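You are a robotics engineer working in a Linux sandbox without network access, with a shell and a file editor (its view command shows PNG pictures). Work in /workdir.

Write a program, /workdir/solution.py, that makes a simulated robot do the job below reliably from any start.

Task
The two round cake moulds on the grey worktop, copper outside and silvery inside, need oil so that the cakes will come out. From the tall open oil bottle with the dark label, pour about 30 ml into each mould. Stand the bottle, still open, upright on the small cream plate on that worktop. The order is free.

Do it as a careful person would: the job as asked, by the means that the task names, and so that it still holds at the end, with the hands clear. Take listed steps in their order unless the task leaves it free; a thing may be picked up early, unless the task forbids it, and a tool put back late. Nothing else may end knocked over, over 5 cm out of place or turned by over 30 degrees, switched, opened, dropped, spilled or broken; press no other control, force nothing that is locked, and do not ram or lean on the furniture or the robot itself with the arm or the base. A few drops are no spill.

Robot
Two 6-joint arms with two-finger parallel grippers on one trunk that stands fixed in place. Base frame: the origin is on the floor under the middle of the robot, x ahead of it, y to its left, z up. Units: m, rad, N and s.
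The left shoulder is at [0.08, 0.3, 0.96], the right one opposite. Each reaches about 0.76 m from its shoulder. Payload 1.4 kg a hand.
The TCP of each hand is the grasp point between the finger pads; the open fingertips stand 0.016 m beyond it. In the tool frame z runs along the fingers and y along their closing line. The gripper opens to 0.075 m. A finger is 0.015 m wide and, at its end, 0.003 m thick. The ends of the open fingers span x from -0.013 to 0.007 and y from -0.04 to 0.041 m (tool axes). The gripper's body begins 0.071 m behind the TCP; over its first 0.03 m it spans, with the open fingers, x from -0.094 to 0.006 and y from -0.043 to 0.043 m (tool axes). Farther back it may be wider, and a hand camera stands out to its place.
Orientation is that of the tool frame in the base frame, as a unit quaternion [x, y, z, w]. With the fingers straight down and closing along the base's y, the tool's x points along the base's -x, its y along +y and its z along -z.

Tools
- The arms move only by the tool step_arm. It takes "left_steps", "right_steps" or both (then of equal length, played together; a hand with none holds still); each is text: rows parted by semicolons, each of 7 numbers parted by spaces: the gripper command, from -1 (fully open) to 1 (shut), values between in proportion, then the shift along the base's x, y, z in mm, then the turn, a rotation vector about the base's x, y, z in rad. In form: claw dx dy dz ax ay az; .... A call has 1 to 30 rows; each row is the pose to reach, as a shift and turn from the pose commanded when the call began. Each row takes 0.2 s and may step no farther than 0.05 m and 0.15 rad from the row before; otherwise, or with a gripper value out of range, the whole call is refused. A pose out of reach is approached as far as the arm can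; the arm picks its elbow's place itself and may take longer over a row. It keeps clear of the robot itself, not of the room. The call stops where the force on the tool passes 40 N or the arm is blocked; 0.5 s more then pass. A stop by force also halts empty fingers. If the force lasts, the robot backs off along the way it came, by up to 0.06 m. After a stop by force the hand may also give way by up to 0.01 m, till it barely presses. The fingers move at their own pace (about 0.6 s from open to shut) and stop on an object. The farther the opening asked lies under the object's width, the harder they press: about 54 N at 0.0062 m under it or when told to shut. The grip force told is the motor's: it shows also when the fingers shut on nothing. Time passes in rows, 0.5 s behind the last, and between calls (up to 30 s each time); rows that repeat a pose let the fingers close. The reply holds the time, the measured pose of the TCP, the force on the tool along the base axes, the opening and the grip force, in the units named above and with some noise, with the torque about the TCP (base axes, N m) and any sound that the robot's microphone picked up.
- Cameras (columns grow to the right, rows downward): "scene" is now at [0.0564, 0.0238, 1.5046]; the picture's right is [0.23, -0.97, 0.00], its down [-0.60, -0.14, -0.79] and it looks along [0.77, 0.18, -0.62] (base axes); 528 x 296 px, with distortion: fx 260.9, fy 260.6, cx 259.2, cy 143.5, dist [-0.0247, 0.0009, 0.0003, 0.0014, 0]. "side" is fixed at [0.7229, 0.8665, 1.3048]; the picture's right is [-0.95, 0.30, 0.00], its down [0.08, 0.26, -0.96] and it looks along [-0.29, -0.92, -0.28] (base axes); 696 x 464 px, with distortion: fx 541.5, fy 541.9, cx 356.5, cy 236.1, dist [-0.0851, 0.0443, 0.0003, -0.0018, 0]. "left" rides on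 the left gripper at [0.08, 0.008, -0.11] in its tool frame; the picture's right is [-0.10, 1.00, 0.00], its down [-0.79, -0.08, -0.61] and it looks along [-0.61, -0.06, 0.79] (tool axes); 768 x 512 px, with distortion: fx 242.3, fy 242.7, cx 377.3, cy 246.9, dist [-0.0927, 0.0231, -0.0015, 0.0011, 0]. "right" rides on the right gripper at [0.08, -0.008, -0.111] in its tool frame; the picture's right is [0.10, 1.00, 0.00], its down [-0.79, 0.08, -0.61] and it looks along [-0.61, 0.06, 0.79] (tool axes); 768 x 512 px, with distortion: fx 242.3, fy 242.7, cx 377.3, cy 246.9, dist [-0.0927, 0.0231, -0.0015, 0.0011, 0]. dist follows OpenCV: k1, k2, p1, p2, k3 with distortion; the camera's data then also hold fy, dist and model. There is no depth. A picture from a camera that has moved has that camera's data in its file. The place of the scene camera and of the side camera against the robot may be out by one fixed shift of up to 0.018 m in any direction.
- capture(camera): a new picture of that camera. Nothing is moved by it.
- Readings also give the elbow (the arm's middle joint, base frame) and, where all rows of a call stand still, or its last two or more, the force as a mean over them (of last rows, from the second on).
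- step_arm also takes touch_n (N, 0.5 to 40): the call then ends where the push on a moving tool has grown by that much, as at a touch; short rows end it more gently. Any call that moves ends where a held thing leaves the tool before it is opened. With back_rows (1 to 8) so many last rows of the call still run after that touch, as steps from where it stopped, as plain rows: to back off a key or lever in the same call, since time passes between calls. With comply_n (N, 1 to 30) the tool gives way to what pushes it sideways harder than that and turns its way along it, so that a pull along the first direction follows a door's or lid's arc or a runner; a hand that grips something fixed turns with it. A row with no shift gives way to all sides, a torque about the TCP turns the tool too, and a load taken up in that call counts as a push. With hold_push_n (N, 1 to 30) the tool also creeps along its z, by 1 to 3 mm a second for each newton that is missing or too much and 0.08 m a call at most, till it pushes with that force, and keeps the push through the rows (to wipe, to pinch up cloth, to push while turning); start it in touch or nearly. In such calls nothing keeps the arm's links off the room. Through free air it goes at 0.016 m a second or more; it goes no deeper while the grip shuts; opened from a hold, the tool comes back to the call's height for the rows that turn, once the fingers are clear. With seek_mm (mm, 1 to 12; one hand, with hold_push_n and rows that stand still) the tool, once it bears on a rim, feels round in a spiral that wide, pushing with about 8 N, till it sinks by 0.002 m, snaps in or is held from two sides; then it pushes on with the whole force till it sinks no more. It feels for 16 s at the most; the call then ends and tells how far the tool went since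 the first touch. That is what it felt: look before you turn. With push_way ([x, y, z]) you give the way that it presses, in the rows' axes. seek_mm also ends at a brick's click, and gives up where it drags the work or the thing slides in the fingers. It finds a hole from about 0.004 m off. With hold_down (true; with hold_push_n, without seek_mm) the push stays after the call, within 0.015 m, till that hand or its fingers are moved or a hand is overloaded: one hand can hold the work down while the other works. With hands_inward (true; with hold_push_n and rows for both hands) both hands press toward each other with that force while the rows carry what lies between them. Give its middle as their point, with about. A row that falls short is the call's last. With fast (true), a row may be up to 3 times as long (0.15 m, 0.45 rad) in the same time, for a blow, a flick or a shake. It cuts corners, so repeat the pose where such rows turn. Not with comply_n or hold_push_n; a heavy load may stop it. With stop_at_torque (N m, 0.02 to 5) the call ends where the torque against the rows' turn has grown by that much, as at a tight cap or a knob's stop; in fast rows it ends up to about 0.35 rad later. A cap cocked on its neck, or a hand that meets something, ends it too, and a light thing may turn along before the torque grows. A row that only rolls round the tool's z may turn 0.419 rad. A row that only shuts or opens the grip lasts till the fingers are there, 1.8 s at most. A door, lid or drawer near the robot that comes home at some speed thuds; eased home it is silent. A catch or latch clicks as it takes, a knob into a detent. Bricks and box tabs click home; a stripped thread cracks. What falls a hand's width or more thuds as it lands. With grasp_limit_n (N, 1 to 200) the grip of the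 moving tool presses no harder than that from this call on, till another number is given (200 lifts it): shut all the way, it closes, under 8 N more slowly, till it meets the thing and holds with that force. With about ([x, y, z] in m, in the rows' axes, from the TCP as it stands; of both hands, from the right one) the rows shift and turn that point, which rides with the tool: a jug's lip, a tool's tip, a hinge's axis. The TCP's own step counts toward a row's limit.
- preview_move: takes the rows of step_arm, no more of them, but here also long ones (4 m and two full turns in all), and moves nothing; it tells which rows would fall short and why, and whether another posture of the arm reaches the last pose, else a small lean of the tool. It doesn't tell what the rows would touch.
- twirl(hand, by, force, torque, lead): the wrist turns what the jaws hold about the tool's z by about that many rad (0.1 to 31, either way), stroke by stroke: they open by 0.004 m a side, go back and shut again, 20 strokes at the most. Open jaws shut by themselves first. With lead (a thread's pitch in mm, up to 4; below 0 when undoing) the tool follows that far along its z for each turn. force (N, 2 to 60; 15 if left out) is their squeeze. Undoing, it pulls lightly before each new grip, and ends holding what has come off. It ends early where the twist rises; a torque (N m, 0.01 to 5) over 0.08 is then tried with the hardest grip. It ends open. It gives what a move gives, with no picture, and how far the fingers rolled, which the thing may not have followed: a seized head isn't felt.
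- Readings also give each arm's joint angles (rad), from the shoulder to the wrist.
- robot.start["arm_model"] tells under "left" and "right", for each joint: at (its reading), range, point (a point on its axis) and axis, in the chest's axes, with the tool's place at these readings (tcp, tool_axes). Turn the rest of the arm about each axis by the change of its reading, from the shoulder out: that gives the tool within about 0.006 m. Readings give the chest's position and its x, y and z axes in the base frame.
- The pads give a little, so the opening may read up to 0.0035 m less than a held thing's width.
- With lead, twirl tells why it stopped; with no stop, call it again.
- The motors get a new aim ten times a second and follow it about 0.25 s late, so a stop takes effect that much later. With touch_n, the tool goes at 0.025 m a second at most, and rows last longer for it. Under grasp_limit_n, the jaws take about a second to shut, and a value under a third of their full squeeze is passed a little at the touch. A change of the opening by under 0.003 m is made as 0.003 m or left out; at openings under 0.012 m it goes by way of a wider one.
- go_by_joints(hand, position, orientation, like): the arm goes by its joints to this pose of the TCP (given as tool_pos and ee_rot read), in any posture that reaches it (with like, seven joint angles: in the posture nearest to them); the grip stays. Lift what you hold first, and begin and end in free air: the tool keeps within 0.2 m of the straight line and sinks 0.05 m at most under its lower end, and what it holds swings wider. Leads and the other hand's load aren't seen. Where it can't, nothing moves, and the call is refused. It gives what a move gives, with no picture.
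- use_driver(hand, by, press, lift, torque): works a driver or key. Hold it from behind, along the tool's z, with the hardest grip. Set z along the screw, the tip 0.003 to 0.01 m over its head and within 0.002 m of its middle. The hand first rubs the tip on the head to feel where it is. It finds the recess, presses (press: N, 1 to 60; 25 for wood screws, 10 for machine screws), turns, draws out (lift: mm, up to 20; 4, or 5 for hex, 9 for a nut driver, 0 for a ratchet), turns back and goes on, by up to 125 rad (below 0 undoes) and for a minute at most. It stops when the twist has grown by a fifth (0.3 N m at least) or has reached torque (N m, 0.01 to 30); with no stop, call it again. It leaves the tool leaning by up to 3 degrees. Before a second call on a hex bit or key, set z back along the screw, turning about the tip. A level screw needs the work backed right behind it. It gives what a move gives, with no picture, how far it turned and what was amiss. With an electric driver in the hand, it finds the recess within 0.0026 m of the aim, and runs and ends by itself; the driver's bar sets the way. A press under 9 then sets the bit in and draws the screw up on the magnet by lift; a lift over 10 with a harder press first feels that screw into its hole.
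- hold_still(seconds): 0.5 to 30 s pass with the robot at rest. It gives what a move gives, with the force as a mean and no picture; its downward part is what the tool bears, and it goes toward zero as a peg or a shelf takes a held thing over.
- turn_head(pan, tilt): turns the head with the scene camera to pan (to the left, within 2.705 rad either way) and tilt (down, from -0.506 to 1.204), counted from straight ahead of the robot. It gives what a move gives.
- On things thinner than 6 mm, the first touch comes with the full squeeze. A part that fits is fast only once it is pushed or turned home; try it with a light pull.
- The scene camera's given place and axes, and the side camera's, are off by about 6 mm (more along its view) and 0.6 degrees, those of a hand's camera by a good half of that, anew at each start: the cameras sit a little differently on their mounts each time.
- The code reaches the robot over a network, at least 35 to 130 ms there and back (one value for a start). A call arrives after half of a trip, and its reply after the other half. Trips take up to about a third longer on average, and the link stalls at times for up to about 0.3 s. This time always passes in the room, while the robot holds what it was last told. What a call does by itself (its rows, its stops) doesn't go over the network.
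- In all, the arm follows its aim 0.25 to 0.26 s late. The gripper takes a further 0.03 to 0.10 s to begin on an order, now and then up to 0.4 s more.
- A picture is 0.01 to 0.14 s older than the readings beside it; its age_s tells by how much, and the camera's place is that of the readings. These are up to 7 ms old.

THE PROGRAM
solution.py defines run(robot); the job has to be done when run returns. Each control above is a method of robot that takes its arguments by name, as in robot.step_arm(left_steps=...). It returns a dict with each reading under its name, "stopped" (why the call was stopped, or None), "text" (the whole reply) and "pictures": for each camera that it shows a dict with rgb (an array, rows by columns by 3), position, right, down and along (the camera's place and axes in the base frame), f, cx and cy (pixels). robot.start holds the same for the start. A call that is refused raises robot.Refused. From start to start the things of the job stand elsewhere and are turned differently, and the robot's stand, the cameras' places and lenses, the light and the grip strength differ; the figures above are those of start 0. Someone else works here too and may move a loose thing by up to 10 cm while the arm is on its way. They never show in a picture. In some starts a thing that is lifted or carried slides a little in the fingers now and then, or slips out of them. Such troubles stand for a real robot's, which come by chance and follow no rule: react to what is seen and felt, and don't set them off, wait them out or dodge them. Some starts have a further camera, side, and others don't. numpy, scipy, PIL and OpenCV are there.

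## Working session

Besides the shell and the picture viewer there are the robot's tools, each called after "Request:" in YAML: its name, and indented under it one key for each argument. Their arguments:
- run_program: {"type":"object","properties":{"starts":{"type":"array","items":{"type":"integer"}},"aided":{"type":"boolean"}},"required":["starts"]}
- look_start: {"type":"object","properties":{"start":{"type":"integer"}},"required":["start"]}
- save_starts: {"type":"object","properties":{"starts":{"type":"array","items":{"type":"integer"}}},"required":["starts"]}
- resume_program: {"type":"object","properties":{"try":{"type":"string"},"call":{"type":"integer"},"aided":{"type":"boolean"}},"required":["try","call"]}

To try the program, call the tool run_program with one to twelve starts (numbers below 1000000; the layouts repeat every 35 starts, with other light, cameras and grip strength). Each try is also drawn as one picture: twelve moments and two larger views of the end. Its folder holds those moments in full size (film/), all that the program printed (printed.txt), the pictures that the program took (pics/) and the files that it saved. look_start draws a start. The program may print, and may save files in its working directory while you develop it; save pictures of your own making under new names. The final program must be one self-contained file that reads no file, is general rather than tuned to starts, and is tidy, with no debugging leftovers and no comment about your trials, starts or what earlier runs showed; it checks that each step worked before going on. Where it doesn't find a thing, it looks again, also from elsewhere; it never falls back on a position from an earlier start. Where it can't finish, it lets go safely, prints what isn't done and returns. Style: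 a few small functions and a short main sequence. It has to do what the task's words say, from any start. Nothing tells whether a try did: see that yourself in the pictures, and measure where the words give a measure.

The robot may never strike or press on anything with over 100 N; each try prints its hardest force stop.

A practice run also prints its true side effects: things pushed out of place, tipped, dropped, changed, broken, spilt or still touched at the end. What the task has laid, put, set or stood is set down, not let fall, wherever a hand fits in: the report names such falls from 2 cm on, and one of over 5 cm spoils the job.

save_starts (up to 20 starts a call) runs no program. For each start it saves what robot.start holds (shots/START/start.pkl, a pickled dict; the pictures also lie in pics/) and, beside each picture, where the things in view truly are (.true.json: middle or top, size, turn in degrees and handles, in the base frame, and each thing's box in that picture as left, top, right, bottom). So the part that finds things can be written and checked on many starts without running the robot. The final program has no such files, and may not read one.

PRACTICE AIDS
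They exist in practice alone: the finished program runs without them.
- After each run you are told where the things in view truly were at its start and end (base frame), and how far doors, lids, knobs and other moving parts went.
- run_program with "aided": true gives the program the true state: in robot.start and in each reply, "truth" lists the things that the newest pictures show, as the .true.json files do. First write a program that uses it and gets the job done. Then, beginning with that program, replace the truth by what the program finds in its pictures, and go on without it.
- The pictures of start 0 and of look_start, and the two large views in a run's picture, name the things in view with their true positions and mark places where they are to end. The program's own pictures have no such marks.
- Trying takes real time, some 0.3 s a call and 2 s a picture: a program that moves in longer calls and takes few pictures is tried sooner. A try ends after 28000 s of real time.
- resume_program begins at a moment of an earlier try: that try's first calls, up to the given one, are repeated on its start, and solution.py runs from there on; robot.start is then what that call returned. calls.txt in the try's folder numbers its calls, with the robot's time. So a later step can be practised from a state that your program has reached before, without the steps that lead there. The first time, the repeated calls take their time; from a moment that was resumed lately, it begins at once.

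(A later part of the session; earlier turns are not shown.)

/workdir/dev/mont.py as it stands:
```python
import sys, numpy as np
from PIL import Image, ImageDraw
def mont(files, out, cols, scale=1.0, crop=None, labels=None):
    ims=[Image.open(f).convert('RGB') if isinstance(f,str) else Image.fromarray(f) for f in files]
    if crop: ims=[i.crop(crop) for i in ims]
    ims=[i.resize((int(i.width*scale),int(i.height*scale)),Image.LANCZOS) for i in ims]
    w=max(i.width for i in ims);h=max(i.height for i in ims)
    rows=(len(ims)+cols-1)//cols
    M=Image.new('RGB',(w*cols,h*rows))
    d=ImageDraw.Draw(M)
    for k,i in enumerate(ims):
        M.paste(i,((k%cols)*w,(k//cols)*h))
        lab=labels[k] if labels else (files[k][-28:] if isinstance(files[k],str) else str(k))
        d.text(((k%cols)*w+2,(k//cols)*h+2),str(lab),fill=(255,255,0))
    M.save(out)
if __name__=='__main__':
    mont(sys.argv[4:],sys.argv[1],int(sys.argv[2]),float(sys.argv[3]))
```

```bash
cd /workdir; cat dev/mk.sh; cat dev/p/a_head.py; cat dev/p/b_vision.py
```

```text
#!/bin/sh
cd /workdir/dev/p
cat a_head.py b_vision.py c_arm.py d_job.py > ../final.py
if [ "$1" = final ]; then cp ../final.py /workdir/solution.py; else cat ../final.py z_dev.py $1 > /workdir/solution.py; fi
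cd /tmp && python -c "import ast;ast.parse(open('/workdir/solution.py').read())"
"""Pours 30 ml of oil into each of two cake moulds, then stands the bottle on the plate.

The right hand takes the bottle from the side and pours by rolling its wrist, a dash at a time.
After each dash the hand's camera reads the oil level against the edge of the bottle's label.
Lengths are in m, angles in rad and volumes in ml. A pose is a pair (position, rotation).
"""
import cv2
import numpy as np
from scipy.ndimage import maximum_filter1d
from scipy.spatial.transform import Rotation as Rot

UP = np.array([0.0, 0.0, 1.0])
DOSE = 30.0
WORKTOP = 0.89
MOULD_HEIGHT = 0.082
PLATE_FLOOR = 0.005

# The bottle: outline as (height, radius), the label's edges and half of the angle that it covers.
PROFILE = np.array([[0, 0.028], [0.005, 0.031], [0.21, 0.031], [0.225, 0.0295], [0.24, 0.025],
                    [0.255, 0.018], [0.27, 0.0125], [0.338, 0.012]])
HEIGHT, RADIUS, BORE, WEIGHT = 0.338, 0.031, 0.029, 5.6
LABEL_LOW, LABEL_HIGH, LABEL_WRAP = 0.053, 0.187, np.radians(100)

# The grip: high and steep enough to keep the hand's camera off the worktop.
GRIP_HEIGHT, GRIP_PITCH = 0.122, np.radians(7)
MAX_SLIDE = 0.018
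CARRY_HEIGHT, POUR_HEIGHT = WORKTOP + 0.24, WORKTOP + 0.19
DASH_ROWS = 13
ML_PER_M = np.pi * BORE ** 2 * 1e6


class Trouble(Exception):
    """A step didn't work out."""


def unit(a):
    return a / np.linalg.norm(a, axis=-1, keepdims=True)


def heading(yaw):
    return np.array([np.cos(yaw), np.sin(yaw), 0.0])


def level(yaw, pitch):
    """Tool rotation with the fingers along yaw, pitched down, and the camera below them."""
    return Rot.from_euler("ZY", [yaw, pitch + np.pi / 2])


def grid(centre, half, step):
    """Points around centre, as far as half (one value for each axis) to either side."""
    spans = [np.arange(-round(h / step), round(h / step) + 1) * step for h in half]
    return centre + np.stack(np.meshgrid(*spans), -1).reshape(-1, 3)


# ---------------------------------------------------------------- pictures

class View:
    """A picture as white-balanced log colours, with its camera's place, axes and lens."""

    def __init__(self, picture):
        self.rgb = np.asarray(picture["rgb"])
        self.at = np.array(picture["position"], float)
        self.axes = Rot.from_matrix(np.transpose([picture[k] for k in ("right", "down", "along")]))
        self.lens = np.array([[picture["f"], 0, picture["cx"]],
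                              [0, picture.get("fy", picture["f"]), picture["cy"]], [0, 0, 1]])
        self.dist = np.array(picture.get("dist", np.zeros(5)), float)
        logs = np.log(self.rgb.astype(np.float32) + 6)
        tint = logs - logs.mean(2, keepdims=True)
        neutral = (self.rgb.min(2) > 45) & (self.rgb.max(2) < 230) & (np.abs(tint).max(2) < 0.15)
        self.colour = logs - (np.median(tint[neutral], axis=0) if neutral.any() else 0)
        self.grey = self.colour.mean(2)

    def into(self, p, R):
        """Changes to the frame that has the pose (p, R)."""
        self.at, self.axes = R.inv().apply(self.at - p), R.inv() * self.axes

    def out_of(self, p, R):
        self.at, self.axes = p + R.apply(self.at), R * self.axes

    def rays(self, pixels):
        pixels = np.asarray(pixels, float).reshape(-1, 1, 2)
        flat = cv2.undistortPointsIter(pixels, self.lens, self.dist, None, None, (3, 40, 1e-4))[:, 0]
        return unit(self.axes.apply(np.c_[flat, np.ones(len(flat))]))

    def sample(self, image, points):
        """The image's values where a table of points appears; NaN outside the picture."""
        local = (points - self.at) @ self.axes.as_matrix()
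        x, y = np.moveaxis(local[..., :2] / np.maximum(local[..., 2:], 1e-3), -1, 0)
        k1, k2, p1, p2, k3 = self.dist
        r = np.minimum(x * x + y * y, 9)
        gain = 1 + r * (k1 + r * (k2 + r * k3))
        u = self.lens[0, 0] * (x * gain + 2 * p1 * x * y + p2 * (r + 2 * x * x)) + self.lens[0, 2]
        v = self.lens[1, 1] * (y * gain + 2 * p2 * x * y + p1 * (r + 2 * y * y)) + self.lens[1, 2]
        return cv2.remap(image, u.astype(np.float32), v.astype(np.float32), cv2.INTER_LINEAR,
                         borderValue=(np.nan,) * 3)

    def contrast(self, points, others):
        """How much the colour differs between pairs of points, from 0 to 1, as a mean of each row."""
        change = np.abs(self.sample(self.colour, points) - self.sample(self.colour, others)).mean(-1)
        return np.nan_to_num(np.tanh(change / 0.2)).mean(1)

    def lighter(self, points, others, scale):
        """How much lighter the points are than the others, from -1 to 1."""
        return np.nan_to_num(np.tanh((self.sample(self.grey, points) - self.sample(self.grey, others)) / scale))


def squaring_turn(view, span, from_hand):
    """The turn of the camera, within span degrees, that lays the room's edges along the base axes."""
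    lines = cv2.createLineSegmentDetector().detect(cv2.cvtColor(view.rgb, cv2.COLOR_RGB2GRAY))[0]
    lines = np.zeros((0, 4)) if lines is None else lines[:, 0]
    length = np.linalg.norm(lines[:, :2] - lines[:, 2:], axis=1)
    x, y = (((lines[:, :2] + lines[:, 2:]) / 2 - view.lens[:2, 2]) / view.lens[0, 0]).T
    own = from_hand & (np.abs(x) < np.where(y > -0.2, 0.8, 0.5))
    lines, length = lines[(length > 20) & ~own], length[(length > 20) & ~own]
    if len(lines) < 5:
        return np.zeros(3)
    normals = unit(np.cross(view.rays(lines[:, :2]), view.rays(lines[:, 2:])))
    turns = np.radians(grid(0, [span] * 3, 1))
    misses = np.abs(normals @ Rot.from_rotvec(turns).as_matrix().transpose(0, 2, 1)).min(2)
    turn = turns[np.argmax(np.exp(-(misses / 0.015) ** 2) @ length)]
    damping = (0.012 / np.radians(span)) ** 2
    for scale in (0.012, 0.008, 0.005, 0.005):
        turned = Rot.from_rotvec(turn).apply(normals)
        along = np.eye(3)[np.abs(turned).argmin(1)]
        miss, slope = (turned * along).sum(1), np.cross(turned, along)
        weighted = slope.T * length / 50 / (1 + (miss / scale) ** 2) ** 2
        turn = turn - np.linalg.solve(weighted @ slope + damping * np.eye(3), weighted @ miss + damping * turn)
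    return turn


def mount_error(view):
    """How far the hand's camera sits from its given place, by the open fingers (tool frame)."""
    corners = np.array([[-19, 37.5, -9], [-7, 37.5, 11], [6, 37.5, 16], [6, 39, 16], [6, 43, -8], [6, 52, -35]])
    t = np.r_[np.linspace(0, 1.9, 10), 2.5, np.linspace(3.05, 5, 10)]
    edge = np.stack([np.interp(t, np.arange(6), c / 1000) for c in corners.T], 1)
    out = np.where(t[:, None] < 2, [0, -1, 0], np.where(t[:, None] > 3, [0, 1, 0], [0, 0, 2.5]))
    edge, out = (np.r_[a, a * [1, -1, 1]] for a in (edge, out))
    best = np.zeros(3)
    for half, step in ((0.012, 0.001), (0.0015, 0.00025)):
        shifts, across = grid(best, [half] * 3, step), out * (0.7 * step + 0.0005)
        best = shifts[view.lighter(edge + across - shifts[:, None], edge - across - shifts[:, None], 1).mean(1).argmax()]
    return best


# ---------------------------------------------------------------- things on the worktop

def ring(view, places, radius, z, arc=(-np.pi, np.pi), count=32):
    """Points on a circle over each place; the arc counts from the side that faces the camera."""
    toward = view.at - places
    angle = np.arctan2(toward[:, 1:2], toward[:, :1]) + arc[0] + (np.arange(count) + 0.5) / count * (arc[1] - arc[0])
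    return places[:, None] + np.stack([radius * np.cos(angle), radius * np.sin(angle), np.full_like(angle, z)], -1)


def outline(view, feet, heights, share=1.0, pixels=0.0):
    """Points on both sides of an upright bottle, at a share of its radius and some pixels farther out."""
    away = (feet - view.at) * [1, 1, 0]
    distance = np.linalg.norm(away, axis=1, keepdims=True)
    radius = np.interp(heights, *PROFILE.T)
    radius = radius / np.sqrt(np.maximum(1 - (radius / distance) ** 2, 0.3))
    middle = feet[:, None] + heights[:, None] * UP
    reach = share * radius + pixels * np.linalg.norm(middle - view.at, axis=-1) / view.lens[0, 0]
    side = reach[..., None] * np.cross(away / distance, UP)[:, None]
    return np.concatenate([middle - side, middle + side], 1)


def outline_score(view, feet, heights):
    return view.contrast(outline(view, feet, heights, pixels=-1.2), outline(view, feet, heights, pixels=1.2))


def bottle_score(view, feet):
    """Amber that begins at the foot, a dark label above it and the bottle's outline."""
    def mean(image, *parts):
        values = view.sample(image, np.concatenate(parts, 1))
        return np.nansum(values, 1) / np.maximum(np.isfinite(values).sum(1), 0.3 * values.shape[1])

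    r, g, b = np.moveaxis(view.colour, -1, 0)
    amber = np.clip(np.minimum(g - b, 2 * (r - g) + 0.1) / 0.3, 0, 1) * np.clip((1.6 * (g - b) - (r - g)) / 0.15, 0, 1)
    dark = np.clip((np.percentile(view.grey, 60) - 0.5 - view.grey) / 0.5, 0, 1)
    front = (-1.1, 1.1)
    oil = mean(amber, *(ring(view, feet, RADIUS, z, front, 6) for z in (0.009, 0.015, 0.021)))
    oil -= mean(amber, *(ring(view, feet, RADIUS, z, front, 6) for z in (-0.005, -0.012)))
    oil -= mean(amber, *(outline(view, feet, np.array([0.01, 0.02, 0.03]), share) for share in (1.3, 1.6)))
    label = mean(dark, *(outline(view, feet, np.linspace(0.06, 0.18, 10), share) for share in (0.2, 0.5, 0.8)))
    edges = outline_score(view, feet, np.linspace(0.01, 0.33, 33))
    return np.sqrt(np.clip(oil, 0, 1) * np.clip(label, 0, 0.5)) * edges


def mould_score(view, places):
    """A copper wall that faces the camera, a sharp rim and a light floor."""
    def mean(*circle):
        return np.nan_to_num(view.sample(copper, ring(view, places, *circle))).mean(1)

    r, g, b = np.moveaxis(view.colour, -1, 0)
    copper = np.clip((r - g - 0.05) / 0.2, 0, 1) * np.clip((1.3 * (r - g) - (g - b)) / 0.1, 0, 1)
    front, back = (-0.93, 0.93), (1.57, 4.71)
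    wall = np.mean([mean(0.044 + 0.44 * z, z, front, 7) for z in (0.012, 0.03, 0.05, 0.068)], 0)
    elsewhere = np.maximum(mean(0.06, 0, front, 7), mean(0.062, MOULD_HEIGHT))
    rim = view.contrast(*(ring(view, places, radius, MOULD_HEIGHT) for radius in (0.076, 0.085)))
    floor = view.lighter(*(ring(view, places, radius, 0.003, back, 12) for radius in (0.037, 0.047)), 0.3).mean(1)
    return np.sqrt(np.clip(wall - elsewhere, 0, 0.5)) * (rim + 0.5 * np.clip(floor, 0, 1))


def plate_score(view, places):
    """A light, even disc of the plate's size."""
    def circle(radius):
        return ring(view, places, radius, 0.021)

    edge = view.lighter(circle(0.085), circle(0.095), 0.25).mean(1)
    inner = np.concatenate([view.sample(view.grey, circle(radius)) for radius in (0.02, 0.04, 0.07)], 1)
    brim = np.median(view.sample(view.grey, circle(0.082)), axis=1, keepdims=True)
    return np.clip(edge, 0, 1) * np.nan_to_num(np.exp(-((inner - brim) / 0.5) ** 2)).mean(1)


def search(view, score, centre, half, count=1):
    """The best places on the worktop around centre, each with its score."""
    coarse = grid(centre, (*half, 0), 0.005)
    scores, found = score(view, coarse), []
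    for _ in range(count):
        fine = grid(coarse[scores.argmax()], (0.007, 0.007, 0), 0.001)
        fits = score(view, fine)
        found.append((fine[fits.argmax()], fits.max()))
        scores[np.linalg.norm(coarse - found[-1][0], axis=1) < 0.13] = 0
    return found


# ---------------------------------------------------------------- the bottle from close by

COLUMNS = np.arcsin(np.linspace(-0.88, 0.88, 48))


class Cylinder:
    """The bottle's body in a view. Angles round it count from the side that faces the camera."""

    def __init__(self, view, foot, axis):
        self.view, self.foot, self.axis = view, foot, axis
        toward = view.at - foot - axis * ((view.at - foot) @ axis)
        self.front, self.distance = unit(toward), np.linalg.norm(toward)
        self.side, self.pixel = np.cross(axis, self.front), self.distance / view.lens[0, 0]
        dx, dy = RADIUS * np.cos(COLUMNS) - self.distance, RADIUS * np.sin(COLUMNS)
        through = (self.distance ** 2 - RADIUS ** 2) / (dx * dx + dy * dy)
        self.behind = np.arctan2(through * dy, self.distance + through * dx)

    def wall(self, angles, heights, radius=RADIUS):
        out = np.cos(angles)[:, None] * self.front + np.sin(angles)[:, None] * self.side
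        return self.foot + radius * out + heights[..., None] * self.axis

    def cover(self, facing):
        """Which columns show a label with its middle at facing: on the near wall, then on the far one."""
        near, far = (np.cos(a - np.asarray(facing)[..., None]) > np.cos(LABEL_WRAP) for a in (COLUMNS, self.behind))
        return np.concatenate([near, far & ~near], -1) / len(COLUMNS)

    def steps(self, heights):
        """For each height and column: how much lighter it is below than above, and how amber below."""
        def colour(pixels):
            points = self.wall(np.r_[COLUMNS, self.behind], heights[:, None] + pixels * self.pixel)
            return self.view.sample(self.view.colour, points)

        below = colour(-3)
        step = 0.6 * np.tanh((colour(-0.8) - colour(0.8)) / 0.7) + 0.4 * np.tanh((below - colour(3)) / 0.7)
        return np.nan_to_num(step[..., 0]), np.nan_to_num(below[..., 0] - below[..., 2])

    def label_edge(self, facing, heights):
        """For each height, the sign that the label begins (above 0) or ends (below 0) there."""
        near, far = np.split(self.cover(facing), 2)
        step, amber = self.steps(heights)
        if near.sum() > 0.5 * far.sum():
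            return step[:, :len(near)] @ near / near.sum()
        return (step * np.clip(1.2 - amber / 0.5, 0.3, 1))[:, len(near):] @ far / far.sum()

    def oil_edge(self, up, levels):
        """For each level on the axis, the sign that the oil's surface meets the near wall there."""
        amber = np.tanh(np.clip(self.view.colour[..., 0] - self.view.colour[..., 2], 0, None) / 0.8)
        angles = np.linspace(-1.05, 1.05, 90)
        rise = (self.wall(angles, np.zeros(1), BORE) - self.foot) @ up / (self.axis @ up)
        line = self.wall(angles, levels[:, None] - rise, BORE + 0.0007)
        across = unit(up - self.front * (up @ self.front))
        steps = [weight * (self.view.sample(amber, line - gap * across) - self.view.sample(amber, line + gap * across))
                 for gap, weight in ((0.0004, 1), (0.001, 0.5))]
        return np.nan_to_num(steps).sum(0).mean(1)

    def flank(self, sign, heights, pull):
        """The normal of the plane through the camera and one side of the outline, and its score."""
        out, step = sign * self.side / np.sqrt(1 - (RADIUS / self.distance) ** 2), self.pixel / 4
        n, slopes = int(0.006 / step), np.arange(-20, 21)
        shifts, lever = np.arange(-n, n + 60), np.linspace(-0.5, 0.5, len(heights))
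        middle = self.foot + heights[:, None] * self.axis
        strip = middle[:, None] + (RADIUS + step * np.arange(-n - 15, n + 75))[:, None] * out
        strip = self.view.sample(self.view.colour, strip)
        edges = np.nan_to_num(np.tanh(np.abs(strip[:, 6:] - strip[:, :-6]).mean(-1) / 0.15))
        columns = shifts + n + 12 + np.rint(np.outer(slopes, lever)).astype(int)[..., None]
        votes = edges[np.arange(len(heights))[:, None], columns].mean(1)
        beyond = maximum_filter1d(votes, 41, axis=1)[:, 30:2 * n + 30]
        votes = cv2.blur(votes, (3, 1))
        votes = votes[:, :2 * n] - 0.5 * votes[:, 9:2 * n + 9] - 0.5 * beyond
        votes -= pull * step * (np.abs(shifts[:2 * n]) + np.abs(slopes)[:, None])
        i, k = np.unravel_index(votes.argmax(), votes.shape)
        ends = middle[[0, -1]] + (RADIUS + step * (shifts[k] + slopes[i] * lever[[0, -1]]))[:, None] * out
        return unit(np.cross(*(ends - self.view.at))), votes.max()

    def refitted(self, low, high, pull):
        """The cylinder that fits the outline between two heights, and its score."""
        normals, scores = zip(*(self.flank(sign, np.linspace(low, high, 60), pull) for sign in (-1, 1)))
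        axis, old = unit(np.cross(*normals)), self.foot - self.view.at
        axis *= np.sign(axis @ self.axis)
        foot = np.linalg.solve([*normals, axis], [*(RADIUS * np.sign(np.dot(normals, old))), axis @ old])
        return Cylinder(self.view, self.view.at + foot, axis), min(scores)


def fit_standing(view, foot, depths):
    """Fits label and outline at these depths beyond foot: the best score, foot and label's facing."""
    first, facings, fits = Cylinder(view, foot, UP), np.radians(np.arange(0, 360, 5)), []
    rises, shifts = np.arange(-0.02, 0.02, 0.0007), np.arange(-0.006, 0.006, 0.0004)
    heights = np.r_[np.linspace(0.015, 0.05, 12), np.linspace(0.06, 0.18, 14), np.linspace(0.19, 0.3, 28)]
    for depth in depths[first.distance + depths > 0.09]:
        body = Cylinder(view, foot - depth * first.front, UP)
        steps = body.steps(LABEL_LOW + rises)[0] - body.steps(LABEL_HIGH + rises)[0]
        label = (steps - 0.5) @ body.cover(facings).T
        i, k = np.unravel_index(label.argmax(), label.shape)
        feet = body.foot + rises[i] * UP + shifts[:, None] * first.side
        edges = outline_score(view, feet, heights)
        fits.append((label.max() * edges.max(), feet[edges.argmax()], facings[k]))
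    return max(fits, key=lambda fit: fit[0], default=(0, foot, 0))
```

```bash
cd /workdir; cat dev/p/c_arm.py; cat dev/p/d_job.py
```

```text
# ---------------------------------------------------------------- the arm

class Arm:
    """An arm that is steered by its joints, so as to allow for their sag, friction and reading errors."""

    STIFFNESS = np.array([80, 88, 90, 94, 12, 10, 10.0])
    FRICTION = np.radians([[0.35, 0.7, 0, 0.7, 0.7, 0.7, 0.35], [0, 0.35, 0, 0.35, 0.25, 0.1, 0]])
    LIFTING = np.array([1, -1, 0, -1, -1, 1, 1])

    def __init__(self, robot, hand):
        self.robot, self.hand, self.reply = robot, hand, robot.start
        self.model = {key: np.array(value) for key, value in robot.start["arm_model"][hand].items()}
        self.chest = np.array(robot.start["chest position"])
        self.shoulder = self.chest + self.model["point"][0]
        self.grip = -1
        self.load = 0                 # the share of the bottle's weight that the hand bears
        self.bias = np.zeros(7)       # true joint angles less their readings
        self.trim = np.zeros((2, 7))  # learnt addition to the aims: without load, and for the load
        self.mount = None             # true place of the hand's camera less the given one
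        self.aim = self.joints()

    def reading(self, name):
        return np.array(self.reply[f"{self.hand}_{name}"])

    def joints(self):
        return self.reading("joint angles") + self.bias

    def pose(self):
        return self.chain(self.joints())[:2]

    def chain(self, q):
        """The tool's position, rotation and Jacobian at these joint angles."""
        R, shift, axes, points = np.eye(3), self.chest, [], []
        turns = Rot.from_rotvec(self.model["axis"] * (q - self.model["at"])[:, None]).as_matrix()
        for axis, point, turn in zip(self.model["axis"], self.model["point"], turns):
            axes.append(R @ axis)
            points.append(R @ point + shift)
            R, shift = R @ turn, shift + R @ (point - turn @ point)
        p = R @ self.model["tcp"] + shift
        return p, Rot.from_matrix(R @ self.model["tool_axes"].T), np.c_[np.cross(axes, p - points), axes].T

    def solve(self, pose, q):
        """Joint angles near q for a pose, or None where it is out of reach."""
        low, high = self.model["range"].T + np.outer([1, -1], [0.1, 0.1, 0, 0.1, 0.15, 0.1, 0.1])
        low[3] = 0.45
        for _ in range(30):
            p, R, J = self.chain(q)
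            error = np.r_[pose[0] - p, (pose[1] * R.inv()).as_rotvec()]
            if np.abs(error).max() < 1e-4:
                return q
            step = J.T @ np.linalg.solve(J @ J.T + 1e-4 * np.eye(6), error)
            q = np.clip(q + step / max(1, np.abs(step).max() / 0.4), low, high)
        return None

    def reaches(self, pose):
        return self.solve(pose, self.joints()) is not None

    def aim_for(self, q, load, way):
        """The aim that brings the loaded joints to q as they turn the given way."""
        sag = load * WEIGHT * self.chain(q)[2][2] / self.STIFFNESS
        return q - self.bias + sag + np.dot([1, load], self.trim + way * self.FRICTION)

    def send(self, aims):
        (p0, R0, _), rows = self.chain(self.aim), []
        for aim in aims:
            (pa, Ra, _), (pb, Rb, _) = self.chain(self.aim), self.chain(aim)
            parts = 1 + int(max(np.linalg.norm(pb - pa) / 0.044, (Rb * Ra.inv()).magnitude() / 0.14))
            for q in np.linspace(self.aim, aim, parts + 1)[1:]:
                p, R, _ = self.chain(q)
                rows.append(" ".join(f"{x:.5f}" for x in (self.grip, *(p - p0) * 1000, *(R * R0.inv()).as_rotvec())))
            self.aim = aim
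        self.reply = self.robot.step_arm(**{f"{self.hand}_steps": ";".join(rows)})
        if self.reply["stopped"]:
            self.aim = self.aim_for(self.joints(), self.load, -self.LIFTING)
            raise Trouble(f"the {self.hand} arm was stopped: {self.reply['stopped']}")

    def move(self, *poses, loads=None, pace=0.03, rest=1, free=True):
        """Goes through the poses in straight lines; returns by how far the last one is missed.

        At the end the aims are eased until the joints' friction bears part of the load: the arm
        then rests in the same way each time, and close enough to its aim not to count as blocked.
        """
        q, (p0, R0), load0, way, aims = self.joints(), self.pose(), self.load, -self.LIFTING, []
        for (p, R), load in zip(poses, loads or [load0] * len(poses)):
            turn = (R * R0.inv()).as_rotvec()
            rows = 1 + int(max(np.linalg.norm(p - p0) / pace, np.linalg.norm(turn) / 0.115, 4 * abs(load - load0)))
            for f in np.linspace(0, 1, min(rows, 20 // len(poses)) + 1)[1:]:
                step = self.solve((p0 + f * (p - p0), Rot.from_rotvec(f * turn) * R0), q)
                if step is not None:
                    q, way = step, np.where(np.abs(step - q) > 1e-3, np.sign(step - q), way)
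                    aims.append(self.aim_for(q, load0 + f * (load - load0), way))
            if step is None:
                raise Trouble(f"a pose is out of the {self.hand} arm's reach")
            p0, R0, load0 = p, R, load
        self.load = load0
        self.send(aims + aims[-1:] * 2 + [self.aim_for(q, self.load, -self.LIFTING)] * rest)
        miss = np.linalg.norm(self.pose()[0] - p0)
        if free and miss > 0.045:
            raise Trouble(f"the {self.hand} hand didn't get where it was sent")
        if free:
            self.trim[self.load] += 0.7 * (q - self.joints())
        return miss

    def settle(self, pose, within, **how):
        for _ in range(4):
            if self.move(pose, **how) < within:
                break

    def roll(self, angles):
        """Turns the last joint alone, to these angles from where it is, a row for each."""
        self.send(self.aim + np.outer(angles, np.eye(7)[6]))

    def set_grip(self, grip):
        self.grip = grip
        self.send([self.aim] * 6)

    def look(self, keep=True):
        """A view from the hand, set right by the room's edges; keep takes that for the wrist's bias."""
        view = View(self.robot.capture(camera=self.hand)["pictures"][self.hand])
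        view.into(self.reading("tool_pos"), Rot.from_quat(self.reading("ee_rot")))
        span = 8 if self.mount is None else 3
        if self.mount is None:
            self.mount = mount_error(view)
        view.at = view.at + self.mount
        p, R, J = self.chain(self.joints())
        view.out_of(p, R)
        turn, wrist = squaring_turn(view, span, from_hand=True), J[3:, 4:]
        view.into(p, R)
        bias = np.r_[np.zeros(4), np.linalg.solve(wrist.T @ wrist + 0.003 * np.eye(3), wrist.T @ turn)]
        view.tool = self.chain(self.joints() + bias)[0], Rot.from_rotvec(turn) * R
        view.out_of(*view.tool)
        self.bias = self.bias + keep * bias
        return view


class Head:
    """Finds things with the scene camera."""

    AIMS = ((0.0, 0.72), (0.2, 0.8), (-0.2, 0.65))
    KINDS = {"bottle": (bottle_score, 0.28), "mould": (mould_score, 0.6), "plate": (plate_score, 0.55)}

    def __init__(self, robot):
        self.robot, self.aim, self.turn, self.shift = robot, None, None, np.zeros(3)

    def look(self, aim):
        if aim != self.aim:
            self.robot.turn_head(pan=aim[0], tilt=aim[1])
        view = View(self.robot.capture(camera="scene")["pictures"]["scene"])
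        if aim != self.aim:
            self.aim, self.turn = aim, Rot.from_rotvec(squaring_turn(view, 4, from_hand=False))
        view.at, view.axes = view.at + self.shift, self.turn * view.axes
        return view

    def find(self, kind, near=None, count=1):
        """The places of so many things of a kind: on the whole worktop, or near a former place."""
        score, least = self.KINDS[kind]
        area = ((0.67, 0.0, WORKTOP), (0.2, 0.52)) if near is None else (near, (0.11, 0.11))
        for aim in self.AIMS:
            places, scores = zip(*search(self.look(aim), score, *area, count))
            if min(scores) > least:
                return sorted(places, key=lambda place: place[1])
        raise Trouble(f"the {kind} wasn't found")


# ---------------------------------------------------------------- the job

class Mould:
    def __init__(self, place):
        self.place = place
        self.before = None  # the oil in the bottle before this mould got any
        self.oil = 0.0

    def done(self):
        return self.oil > DOSE - 2.5


class Job:
    def __init__(self, robot):
        self.robot, self.arm, self.head = robot, Arm(robot, "right"), Head(robot)
        self.moulds, self.plate, self.bottle = [], None, None
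        self.foot = self.axis = None  # the held bottle, in the tool frame
        self.facing = 0.0             # which way its label faces
        self.fits = []                # how it was seen to sit there
        self.left = 130.0             # the oil in it
        self.late = 0.0               # how much more tilt than expected the oil needs

    def clear_view(self):
        """Takes both hands out of the head's way."""
        left = Arm(self.robot, "left")
        down = left.pose()[1]
        left.move((np.array([0.31, 0.33, 0.95]), down), (np.array([0.26, 0.46, 0.97]), down))
        self.arm.move((np.array([0.31, -0.36, 0.98]), self.arm.pose()[1]))
        self.park()
        self.arm.look()

    def park(self):
        self.arm.move((np.array([0.33, -0.4, 1.1]), level(0.4, 0.35)))

    def survey(self):
        """Finds the things with the head, and sets its camera right by a look from the hand."""
        (bottle,), (plate,) = self.head.find("bottle"), self.head.find("plate")
        moulds = self.head.find("mould", count=2)
        self.arm.move((np.array([0.39, bottle[1] - 0.07, 1.11]), level(0.2, 0.8)))
        view, shifts = self.arm.look(), []
        for place, kind in zip([plate, *moulds], ("plate", "mould", "mould")):
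            (seen, score), = search(view, Head.KINDS[kind][0], place, (0.035, 0.035))
            if score > 0.5:
                shifts.append(seen - place)
        shift = np.mean(shifts, 0) if shifts else 0
        self.head.shift = self.head.shift + shift
        self.bottle, self.plate, self.moulds = bottle + shift, plate + shift, [Mould(m + shift) for m in moulds]

    def approach_yaw(self, spot):
        """A handy direction to come from that keeps the hand's camera clear of the moulds."""
        def cost(yaw):
            track = spot - np.outer(np.linspace(0.08, 0.32, 9), heading(yaw))
            gap = min(np.linalg.norm(track - mould.place, axis=1).min() for mould in self.moulds)
            return abs(yaw - 0.6 * np.arctan2(away[1], away[0])) + 30 * max(0, 0.135 - gap)

        away = spot - self.arm.shoulder
        return min(np.arange(-0.6, 1.0, 0.05), key=cost)

    def see_bottle(self):
        """Refines the standing bottle's place by a look from the hand."""
        view, guess = self.arm.look(), self.bottle
        _, foot, _ = fit_standing(view, guess, np.arange(-0.11, 0.07, 0.002))
        score, foot, self.facing = fit_standing(view, foot, np.arange(-0.004, 0.004, 0.0007))
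        moved = np.linalg.norm((foot - guess)[:2]) > 0.03
        self.bottle = foot if score > (0.5 if moved else 0.3) else None
        if moved or self.bottle is None:
            raise Trouble("the bottle isn't where it was")

    def pick_up(self):
        if self.bottle is None:
            self.park()
            (self.bottle,) = self.head.find("bottle")
        yaw = self.approach_yaw(self.bottle)

        def before(gap, lift=0.0):
            return self.bottle - gap * heading(yaw) + (GRIP_HEIGHT + lift) * UP, level(yaw, GRIP_PITCH)

        for gap, lift in ((0.21, 0.02), (0.13, 0.01), (0.06, 0.003)):
            self.arm.settle(before(gap, lift), 0.008)
            self.see_bottle()
        self.arm.settle(before(0.05), 0.0025)
        self.arm.settle(before(0.002), 0.004, pace=0.012)
        self.arm.set_grip(1)
        if not 0.055 < self.arm.reading("opening") < 0.066:
            self.bottle = None
            raise Trouble("the fingers didn't close on the bottle")
        p, R = self.arm.pose()
        self.foot, self.axis = R.inv().apply(self.bottle - p) * [1, 0, 1], unit(R.inv().apply(UP) * [1, 0, 1])
        self.fits = []
        self.arm.move((p, R), (p + 0.03 * UP, R), loads=[1, 1], pace=0.01)
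        p[2] = CARRY_HEIGHT
        self.arm.move((p, R), pace=0.02)
        self.bottle = None
        self.arm.move((p - 0.04 * heading(yaw), self.tilted(yaw, 0)), (p - 0.08 * heading(yaw), self.tilted(yaw, 0.7)))
        self.check_hold(self.arm.look())

    def tilted(self, yaw, tilt, lean=0.0):
        """The tool's rotation that tilts the held bottle to the left of yaw, and leans it away."""
        return Rot.from_euler("ZYX", [yaw, lean, -tilt]) * level(0, np.arctan2(-self.axis[2], -self.axis[0]))

    def standing(self, spot, yaw):
        """The pose that has the held bottle upright with its foot at spot."""
        return spot - self.tilted(yaw, 0).apply(self.foot), self.tilted(yaw, 0)

    def check_hold(self, view):
        """Sees by its outline and the label's edge how the bottle sits in the fingers now."""
        if self.arm.reading("opening") < 0.05:
            raise Trouble("the bottle has slipped from the fingers")
        view.into(*view.tool)
        grip = -self.foot @ self.axis
        fitted = Cylinder(view, self.foot, self.axis).refitted(grip - 0.09, grip - 0.008, pull=20)[0]
        self.fits.append([fitted.foot - fitted.axis * (fitted.foot @ fitted.axis), fitted.axis])
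        middle, axis = np.median(self.fits[-7:], 0)
        self.axis, grips = unit(axis), GRIP_HEIGHT + np.arange(-0.015, 0.03, 0.00005)
        edge = Cylinder(view, middle, self.axis).label_edge(self.facing, LABEL_LOW - grips)
        grip = grips[edge.argmax()] if edge.max() > 0.27 else LABEL_HIGH
        self.foot = middle - grip * self.axis
        if grip > GRIP_HEIGHT + MAX_SLIDE:
            raise Trouble("the bottle has slid in the fingers")
        return Cylinder(view, self.foot, self.axis)

    def over(self, mould, tilt):
        """The hand's place and yaw for pouring: over the mould's middle, or as near it as the arm gets."""
        inward = unit((self.arm.shoulder - mould.place) * [1, 1, 0])
        for short in np.arange(0, 0.056, 0.005):
            for yaw in (-0.15, 0.0):
                R = self.tilted(yaw, tilt)
                p = mould.place + short * inward - R.apply(self.foot + HEIGHT * self.axis)
                p[2] = POUR_HEIGHT
                if self.arm.reaches((p, R)):
                    return p, yaw
        raise Trouble("a mould is out of reach")

    def read_level(self, mould, tilt):
        """One reading of the oil in the bottle, with the camera just under the level last seen."""
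        below = -self.foot @ self.axis - 0.063 - self.left / ML_PER_M
        p, yaw = self.over(mould, np.pi / 2)
        p[2], R = CARRY_HEIGHT, self.tilted(yaw, tilt, np.clip(-below * np.cos(tilt) / 0.11 - 0.04, -0.3, 0))
        for _ in range(12):
            p += 0.015 * unit((self.arm.shoulder - p) * [1, 1, 0])
            if self.arm.reaches((p + 0.01 * unit(p - self.arm.shoulder), R)):
                break
        self.arm.move((p, R), rest=4)
        view, levels = self.arm.look(keep=False), np.arange(0.01, 0.1, 0.0001)
        edge = self.check_hold(view).oil_edge(view.tool[1].inv().apply(UP), levels)
        return levels[edge.argmax()] * ML_PER_M if edge.max() > 0.06 else None

    def oil_left(self, mould):
        """The oil in the bottle, by two readings at different tilts that agree."""
        readings = []
        for tilt in np.radians([48, 40, 55, 33, 44]):
            volume = self.read_level(mould, tilt)
            if volume is not None:
                for other in readings:
                    if abs(other - volume) < 3:
                        self.left = (other + volume) / 2
                        return self.left
                readings.append(volume)
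                self.left = min(self.left, volume)
        raise Trouble("the oil's level can't be read")

    def dash(self, mould, tilt):
        """Tips the bottle over the mould for a moment, unless the mould has moved."""
        ready = tilt - np.radians(7)
        p, yaw = self.over(mould, ready)
        self.arm.move((p, self.tilted(yaw, ready)))
        if mould.oil == 0:
            self.arm.look()
        self.arm.settle((p, self.tilted(yaw, ready)), 0.006)
        former, (mould.place,) = mould.place, self.head.find("mould", mould.place)
        if np.linalg.norm(mould.place - former) > 0.01:
            return False
        self.arm.roll([self.tilt() - tilt + np.radians(4.5)] * 3)
        self.arm.roll([self.tilt() - tilt] * DASH_ROWS + [np.radians(5)])
        return True

    def tilt(self):
        return np.arccos(self.arm.pose()[1].apply(self.axis * [1, 0, 1])[2])

    def oil(self, mould):
        """Pours dash by dash until the bottle has given the dose."""
        left = self.oil_left(mould)
        mould.before = left if mould.before is None else mould.before
        for _ in range(10):
            mould.oil = mould.before - left
            if mould.done():
                return print(f"A mould got {mould.oil:.1f} ml.")
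            tilt = tilt_to_pour(left, 0.92 * (DOSE - mould.oil) if mould.oil > 3 else 13) + self.late
            if self.dash(mould, tilt):
                self.left = left - 10
                before, left = left, self.oil_left(mould)
                self.late = tilt - tilt_to_pour(before, max(before - left - 1, 0) + 1)
            else:
                left = self.oil_left(mould)
        raise Trouble("the oil doesn't flow")

    def set_down(self, spot):
        """Lowers the bottle until it stands, lets go and draws the hand back."""
        yaw = self.approach_yaw(spot)
        for z in np.arange(0.008, -0.1, -0.012):
            pose = self.standing(spot + z * UP, yaw)
            self.arm.move(pose, pace=0.012, free=False)
            if self.arm.pose()[0][2] > pose[0][2] + 0.007:
                break
        p, R = self.arm.pose()
        if p[2] < pose[0][2] + 0.03:
            p, R = np.r_[pose[0][:2], p[2]], pose[1]
        self.arm.move((p, R), (p, R), loads=[0.5, 0], free=False)
        self.arm.look()
        self.bottle = spot
        self.let_go()

    def let_go(self):
        self.arm.set_grip(-1)
        self.foot = self.axis = None
        p, R = self.arm.pose()
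        back = -unit(R.apply([0, 0, 1]) * [1, 1, 0])
        if p[0] > 0.42:
            self.arm.move((p + 0.06 * back, R), (p + 0.15 * back + 0.015 * UP, R), loads=[0, 0], pace=0.015, free=False)

    def stand_on_plate(self):
        yaw = self.approach_yaw(self.plate)
        p, _ = self.standing(self.plate + (MOULD_HEIGHT + 0.035) * UP, yaw)
        self.arm.move((self.arm.pose()[0] * [1, 1, 0] + p[2] * UP, self.arm.pose()[1]),
                      (p - 0.14 * heading(yaw + 0.9), self.tilted(yaw, 0)))
        (self.plate,) = self.head.find("plate", self.plate)
        spot, yaw = self.plate + PLATE_FLOOR * UP, self.approach_yaw(self.plate)
        self.arm.move(self.standing(spot + 0.1 * UP, yaw), self.standing(spot + 0.04 * UP, yaw))
        self.arm.look()
        self.arm.settle(self.standing(spot + 0.025 * UP, yaw), 0.005)
        self.set_down(spot)
        self.see_bottle()
        off = np.linalg.norm((self.bottle - spot)[:2])
        if off > 0.025:
            raise Trouble("the bottle stands off the plate's middle")

    def recover(self):
        """Gets to where the bottle stands and the hand is empty."""
        if self.foot is None or self.arm.reading("opening") < 0.05:
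            self.let_go()
        elif self.bottle is not None:
            self.set_down(self.bottle)
        else:
            self.stand_on_plate()

    def work(self):
        if not self.moulds:
            self.survey()
        self.pick_up()
        for mould in self.moulds:
            if not mould.done():
                self.oil(mould)
        self.stand_on_plate()
        self.park()


def tilt_to_pour(left, wanted):
    """About the tilt at which a dash pours so much, with so much left in the bottle."""
    return np.radians(92.5 + 0.035 * (137 - left + wanted / 2) + (wanted / 6) ** (2 / 3))


def run(robot):
    job = Job(robot)
    job.clear_view()
    for attempt in range(8):
        try:
            if attempt:
                job.recover()
            job.work()
            return print("Done.")
        except Trouble as trouble:
            print(f"Trouble: {trouble}.")
    print("Not done.")
```

```bash
cd /workdir; cat dev/p/z_dev.py; cat dev/p/e1.py; cat dev/tg.sh; cat dev/lg.py; ls runs | tail -12
```

```text
# ================= dev hooks
import pickle, functools
np.set_printoptions(precision=1, suppress=True, linewidth=200)
LOG = []; OUT = open('trace.txt', 'w'); NOW = {'t': 0, 'truth': {}}
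def T(*a): print('%6.1f' % NOW['t'], *a, file=OUT, flush=True)
class Spy:
    def __init__(s, robot): s.robot = robot; s.start = robot.start; s.Refused = robot.Refused; s.n = 0
    def __getattr__(s, name):
        def call(**kw):
            r = getattr(s.robot, name)(**kw); s.n += 1
            NOW['t'] = r.get('time_s', NOW['t']); NOW['n'] = s.n
            for t in r.get('truth') or []:
                if t['name'] in ('oil bottle', 'dessert plate', 'copper cake mould'): NOW['truth'].setdefault(t['name'], []).append(t)
            if name == 'capture':
                NOW['pic'] = len([l for l in LOG if l['kind'] == 'pic'])
                LOG.append(dict(kind='pic', cam=kw['camera'], tag='c%d t%.0f' % (s.n, NOW['t']), pic=r['pictures'][kw['camera']], truth=r.get('truth')))
                NOW['last'] = r.get('truth') or []
            else: LOG.append(dict(kind=name, kw=kw, r={k: v for k, v in r.items() if k not in ('text', 'truth')}))
            return r
        return call
def tru(name): return [t for t in NOW.get('last', []) if name in t['name']]
def terr(p, name): return min([(p - t['centre'])[:2] * 1e3 for t in tru(name)] or [np.full(2, np.nan)], key=np.linalg.norm)
def hook(owner, name, after=None, before=None):
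    f = owner[name] if isinstance(owner, dict) else getattr(owner, name)
    @functools.wraps(f)
    def g(*a, **k):
        if before: before(*a, **k)
        r = f(*a, **k)
        if after: after(r, *a, **k)
        return r
    if isinstance(owner, dict): owner[name] = g
    else: setattr(owner, name, g)
def _sent(r, s, aims):
    p, R, _ = s.chain(s.aim); p1, R1, _ = s.chain(s.reading('joint angles'))
    NOW['lag'] = 'lag %2.0f %4.1f' % (np.linalg.norm(p - p1) * 1e3, np.degrees((R * R1.inv()).magnitude()))
    LOG[-1].update(aim=s.aim.copy(), load=s.load, bias=s.bias.copy(), trim=s.trim.copy())
def _moved(r, s, *poses, **k):
    p, R = s.pose(); q = s.solve(poses[-1], s.joints()); q = s.joints() if q is None else q
    T('c%d' % NOW['n'], 'move', s.hand[0], s.load, '%.3f %.3f %.3f' % tuple(poses[-1][0]), 'err', (p - poses[-1][0]) * 1e3, np.degrees((R * poses[-1][1].inv()).as_rotvec()), 'dq', np.degrees(s.joints() - q)[[0, 1, 3, 4, 5, 6]], NOW['lag'], 'op %.1f' % (s.reading('opening') * 1e3))
def _looked(v, s, keep=True):
    LOG[-1].update(at=v.at.copy(), axes=v.axes.as_quat(), tool=(v.tool[0], v.tool[1].as_quat()))
    b = tru('oil bottle')
    T('c%d' % NOW['n'], 'look pic', NOW['pic'], 'bias', np.degrees(s.bias[4:]), '' if keep else np.degrees((v.tool[1] * s.pose()[1].inv()).as_rotvec()), *[(t['centre'], t['tilt'], t['foot_top_z']) for t in b])
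def _held(r, s, view): T('   hold grip %.1f z %.1f y %.1f pitch %.1f roll %.1f' % (-s.foot @ s.axis * 1e3, (s.foot - s.axis * (s.foot @ s.axis))[2] * 1e3, (s.foot - s.axis * (s.foot @ s.axis))[1] * 1e3, np.degrees(np.arctan2(-s.axis[2], -s.axis[0])), np.degrees(s.axis[1])))
def _pre_hold(s, view): [l for l in LOG if l['kind'] == 'pic'][-1].update(foot=s.foot.copy(), axis=s.axis.copy(), facing=s.facing)
def peaks(e, x, gap): k = e.argmax(); return x[k], e[k], e[np.abs(x - x[k]) > gap].max()
hook(Arm, 'send', _sent); hook(Arm, 'move', _moved); hook(Arm, 'look', _looked); hook(Job, 'check_hold', _held, _pre_hold)
hook(globals(), 'mount_error', lambda r, v: T('mount', r * 1e3))
hook(globals(), 'search', lambda r, v, f, c, h, n=1: T('   search pic', NOW['pic'], f.__name__, *['%.3f %.3f e%s %.2f' % (*p[:2], terr(p, f.__name__.split('_')[0].replace('bottle', 'oil bottle')), s) for p, s in r]))
hook(globals(), 'fit_standing', lambda r, v, g, d: len(d) < 30 and T('   standing e', terr(r[1], 'oil bottle'), 'z %.4f phi %.0f sc %.2f' % (r[1][2], np.degrees(r[2]), r[0])))
hook(Cylinder, 'refitted', lambda r, *a, **k: T('   refit %.2f' % r[1], (r[0].foot - r[0].axis * (r[0].foot @ r[0].axis))[1:] * 1e3, np.degrees(-r[0].axis[1:])))
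hook(Cylinder, 'label_edge', lambda r, s, f, z: T('   label %.4f %.2f/%.2f' % peaks(r, z, 0.003)))
hook(Cylinder, 'oil_edge', lambda r, s, up, z: T('   oil %.1f %.2f/%.2f' % peaks(r, z * np.pi * BORE ** 2 * 1e6, 10)))
hook(Job, 'oil_left', lambda r, s, m: T('LEFT %.1f' % r))
hook(Job, 'dash', lambda r, s, m, t: T('c%d DASH aim %.2f' % (NOW['n'], np.degrees(t)), r, NOW['lag']))
for _n in ('survey', 'pick_up', 'set_down', 'let_go', 'stand_on_plate', 'recover'): hook(Job, _n, before=lambda *a, _n=_n: T('==', _n))
_init = Trouble.__init__
Trouble.__init__ = lambda s, m: (T('TROUBLE', m), _init(s, m))[1]
_run = run
def run(robot):
    try: (experiment if 'experiment' in globals() else _run)(Spy(robot))
    finally: pickle.dump(LOG, open('log.pkl', 'wb'))
def experiment(robot):
    job = Job(robot); job.clear_view(); job.survey(); job.pick_up()
    m = Mould(job.moulds[0].place + [0, -0.15, 0]); m.place[0] = 0.56
    job.head.find = lambda kind, near: [near]
    V = [job.oil_left(m)]
    try:
        for w in (12, 5, 20, 2, 12, 20):
            t = tilt_to_pour(V[-1], w); job.dash(m, t); job.left -= w; m.oil = 1; V.append(job.oil_left(m))
            print('%.2f/%d:%.1f>%.1f' % (np.degrees(t), w, V[-2], V[-1]), end=' ')
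            if V[-1] < 68: break
    except Trouble as e: print(e)
    print('total %.1f' % (V[0] - V[-1]))
#!/bin/sh
# compact gauge trace
grep -v 'move [rl]' /workdir/runs/$1/trace.txt | cut -c1-130 | awk '/look pic/{L=$2" p"$5;next} /refit|label/{L=L substr($0,9);next} /hold grip/{H=$4;next} / oil [0-9]/{print L,"g",H,substr($0,10);next} {print}' | sed 's/  */ /g'
import sys,glob,pickle,numpy as np
sys.path.insert(0,'/workdir/dev')
from mont import mont
def load(run,name='log.pkl'):
    d=glob.glob(f'/workdir/runs/{run}*')[0]
    return pickle.load(open(glob.glob(f'{d}/**/{name}',recursive=True)[0],'rb'))
def pics(run): return [l for l in load(run) if l['kind']=='pic']
if __name__=='__main__':
    run,cols,scale,crop=sys.argv[1],int(sys.argv[2]),float(sys.argv[3]),sys.argv[4]
    crop=None if crop=='-' else tuple(map(int,crop.split(',')))
    P=pics(run);ims=[];labs=[]
    for n in map(int,sys.argv[5:]):
        a=P[n]['pic']['rgb']
        if P[n]['cam'] in('left','right'): a=a[::-1,::-1].copy()
        ims.append(a);labs.append(f"{n} {P[n]['cam']} {P[n]['tag']}")
    mont(ims,'/workdir/dev/m1.png',cols,scale,crop,labs)
007_start16
008_start16
009_start10
010_start29
011_start10
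012_start10
013_start10
014_start10
014_start3
015_start10
015_start29
015_start3
```

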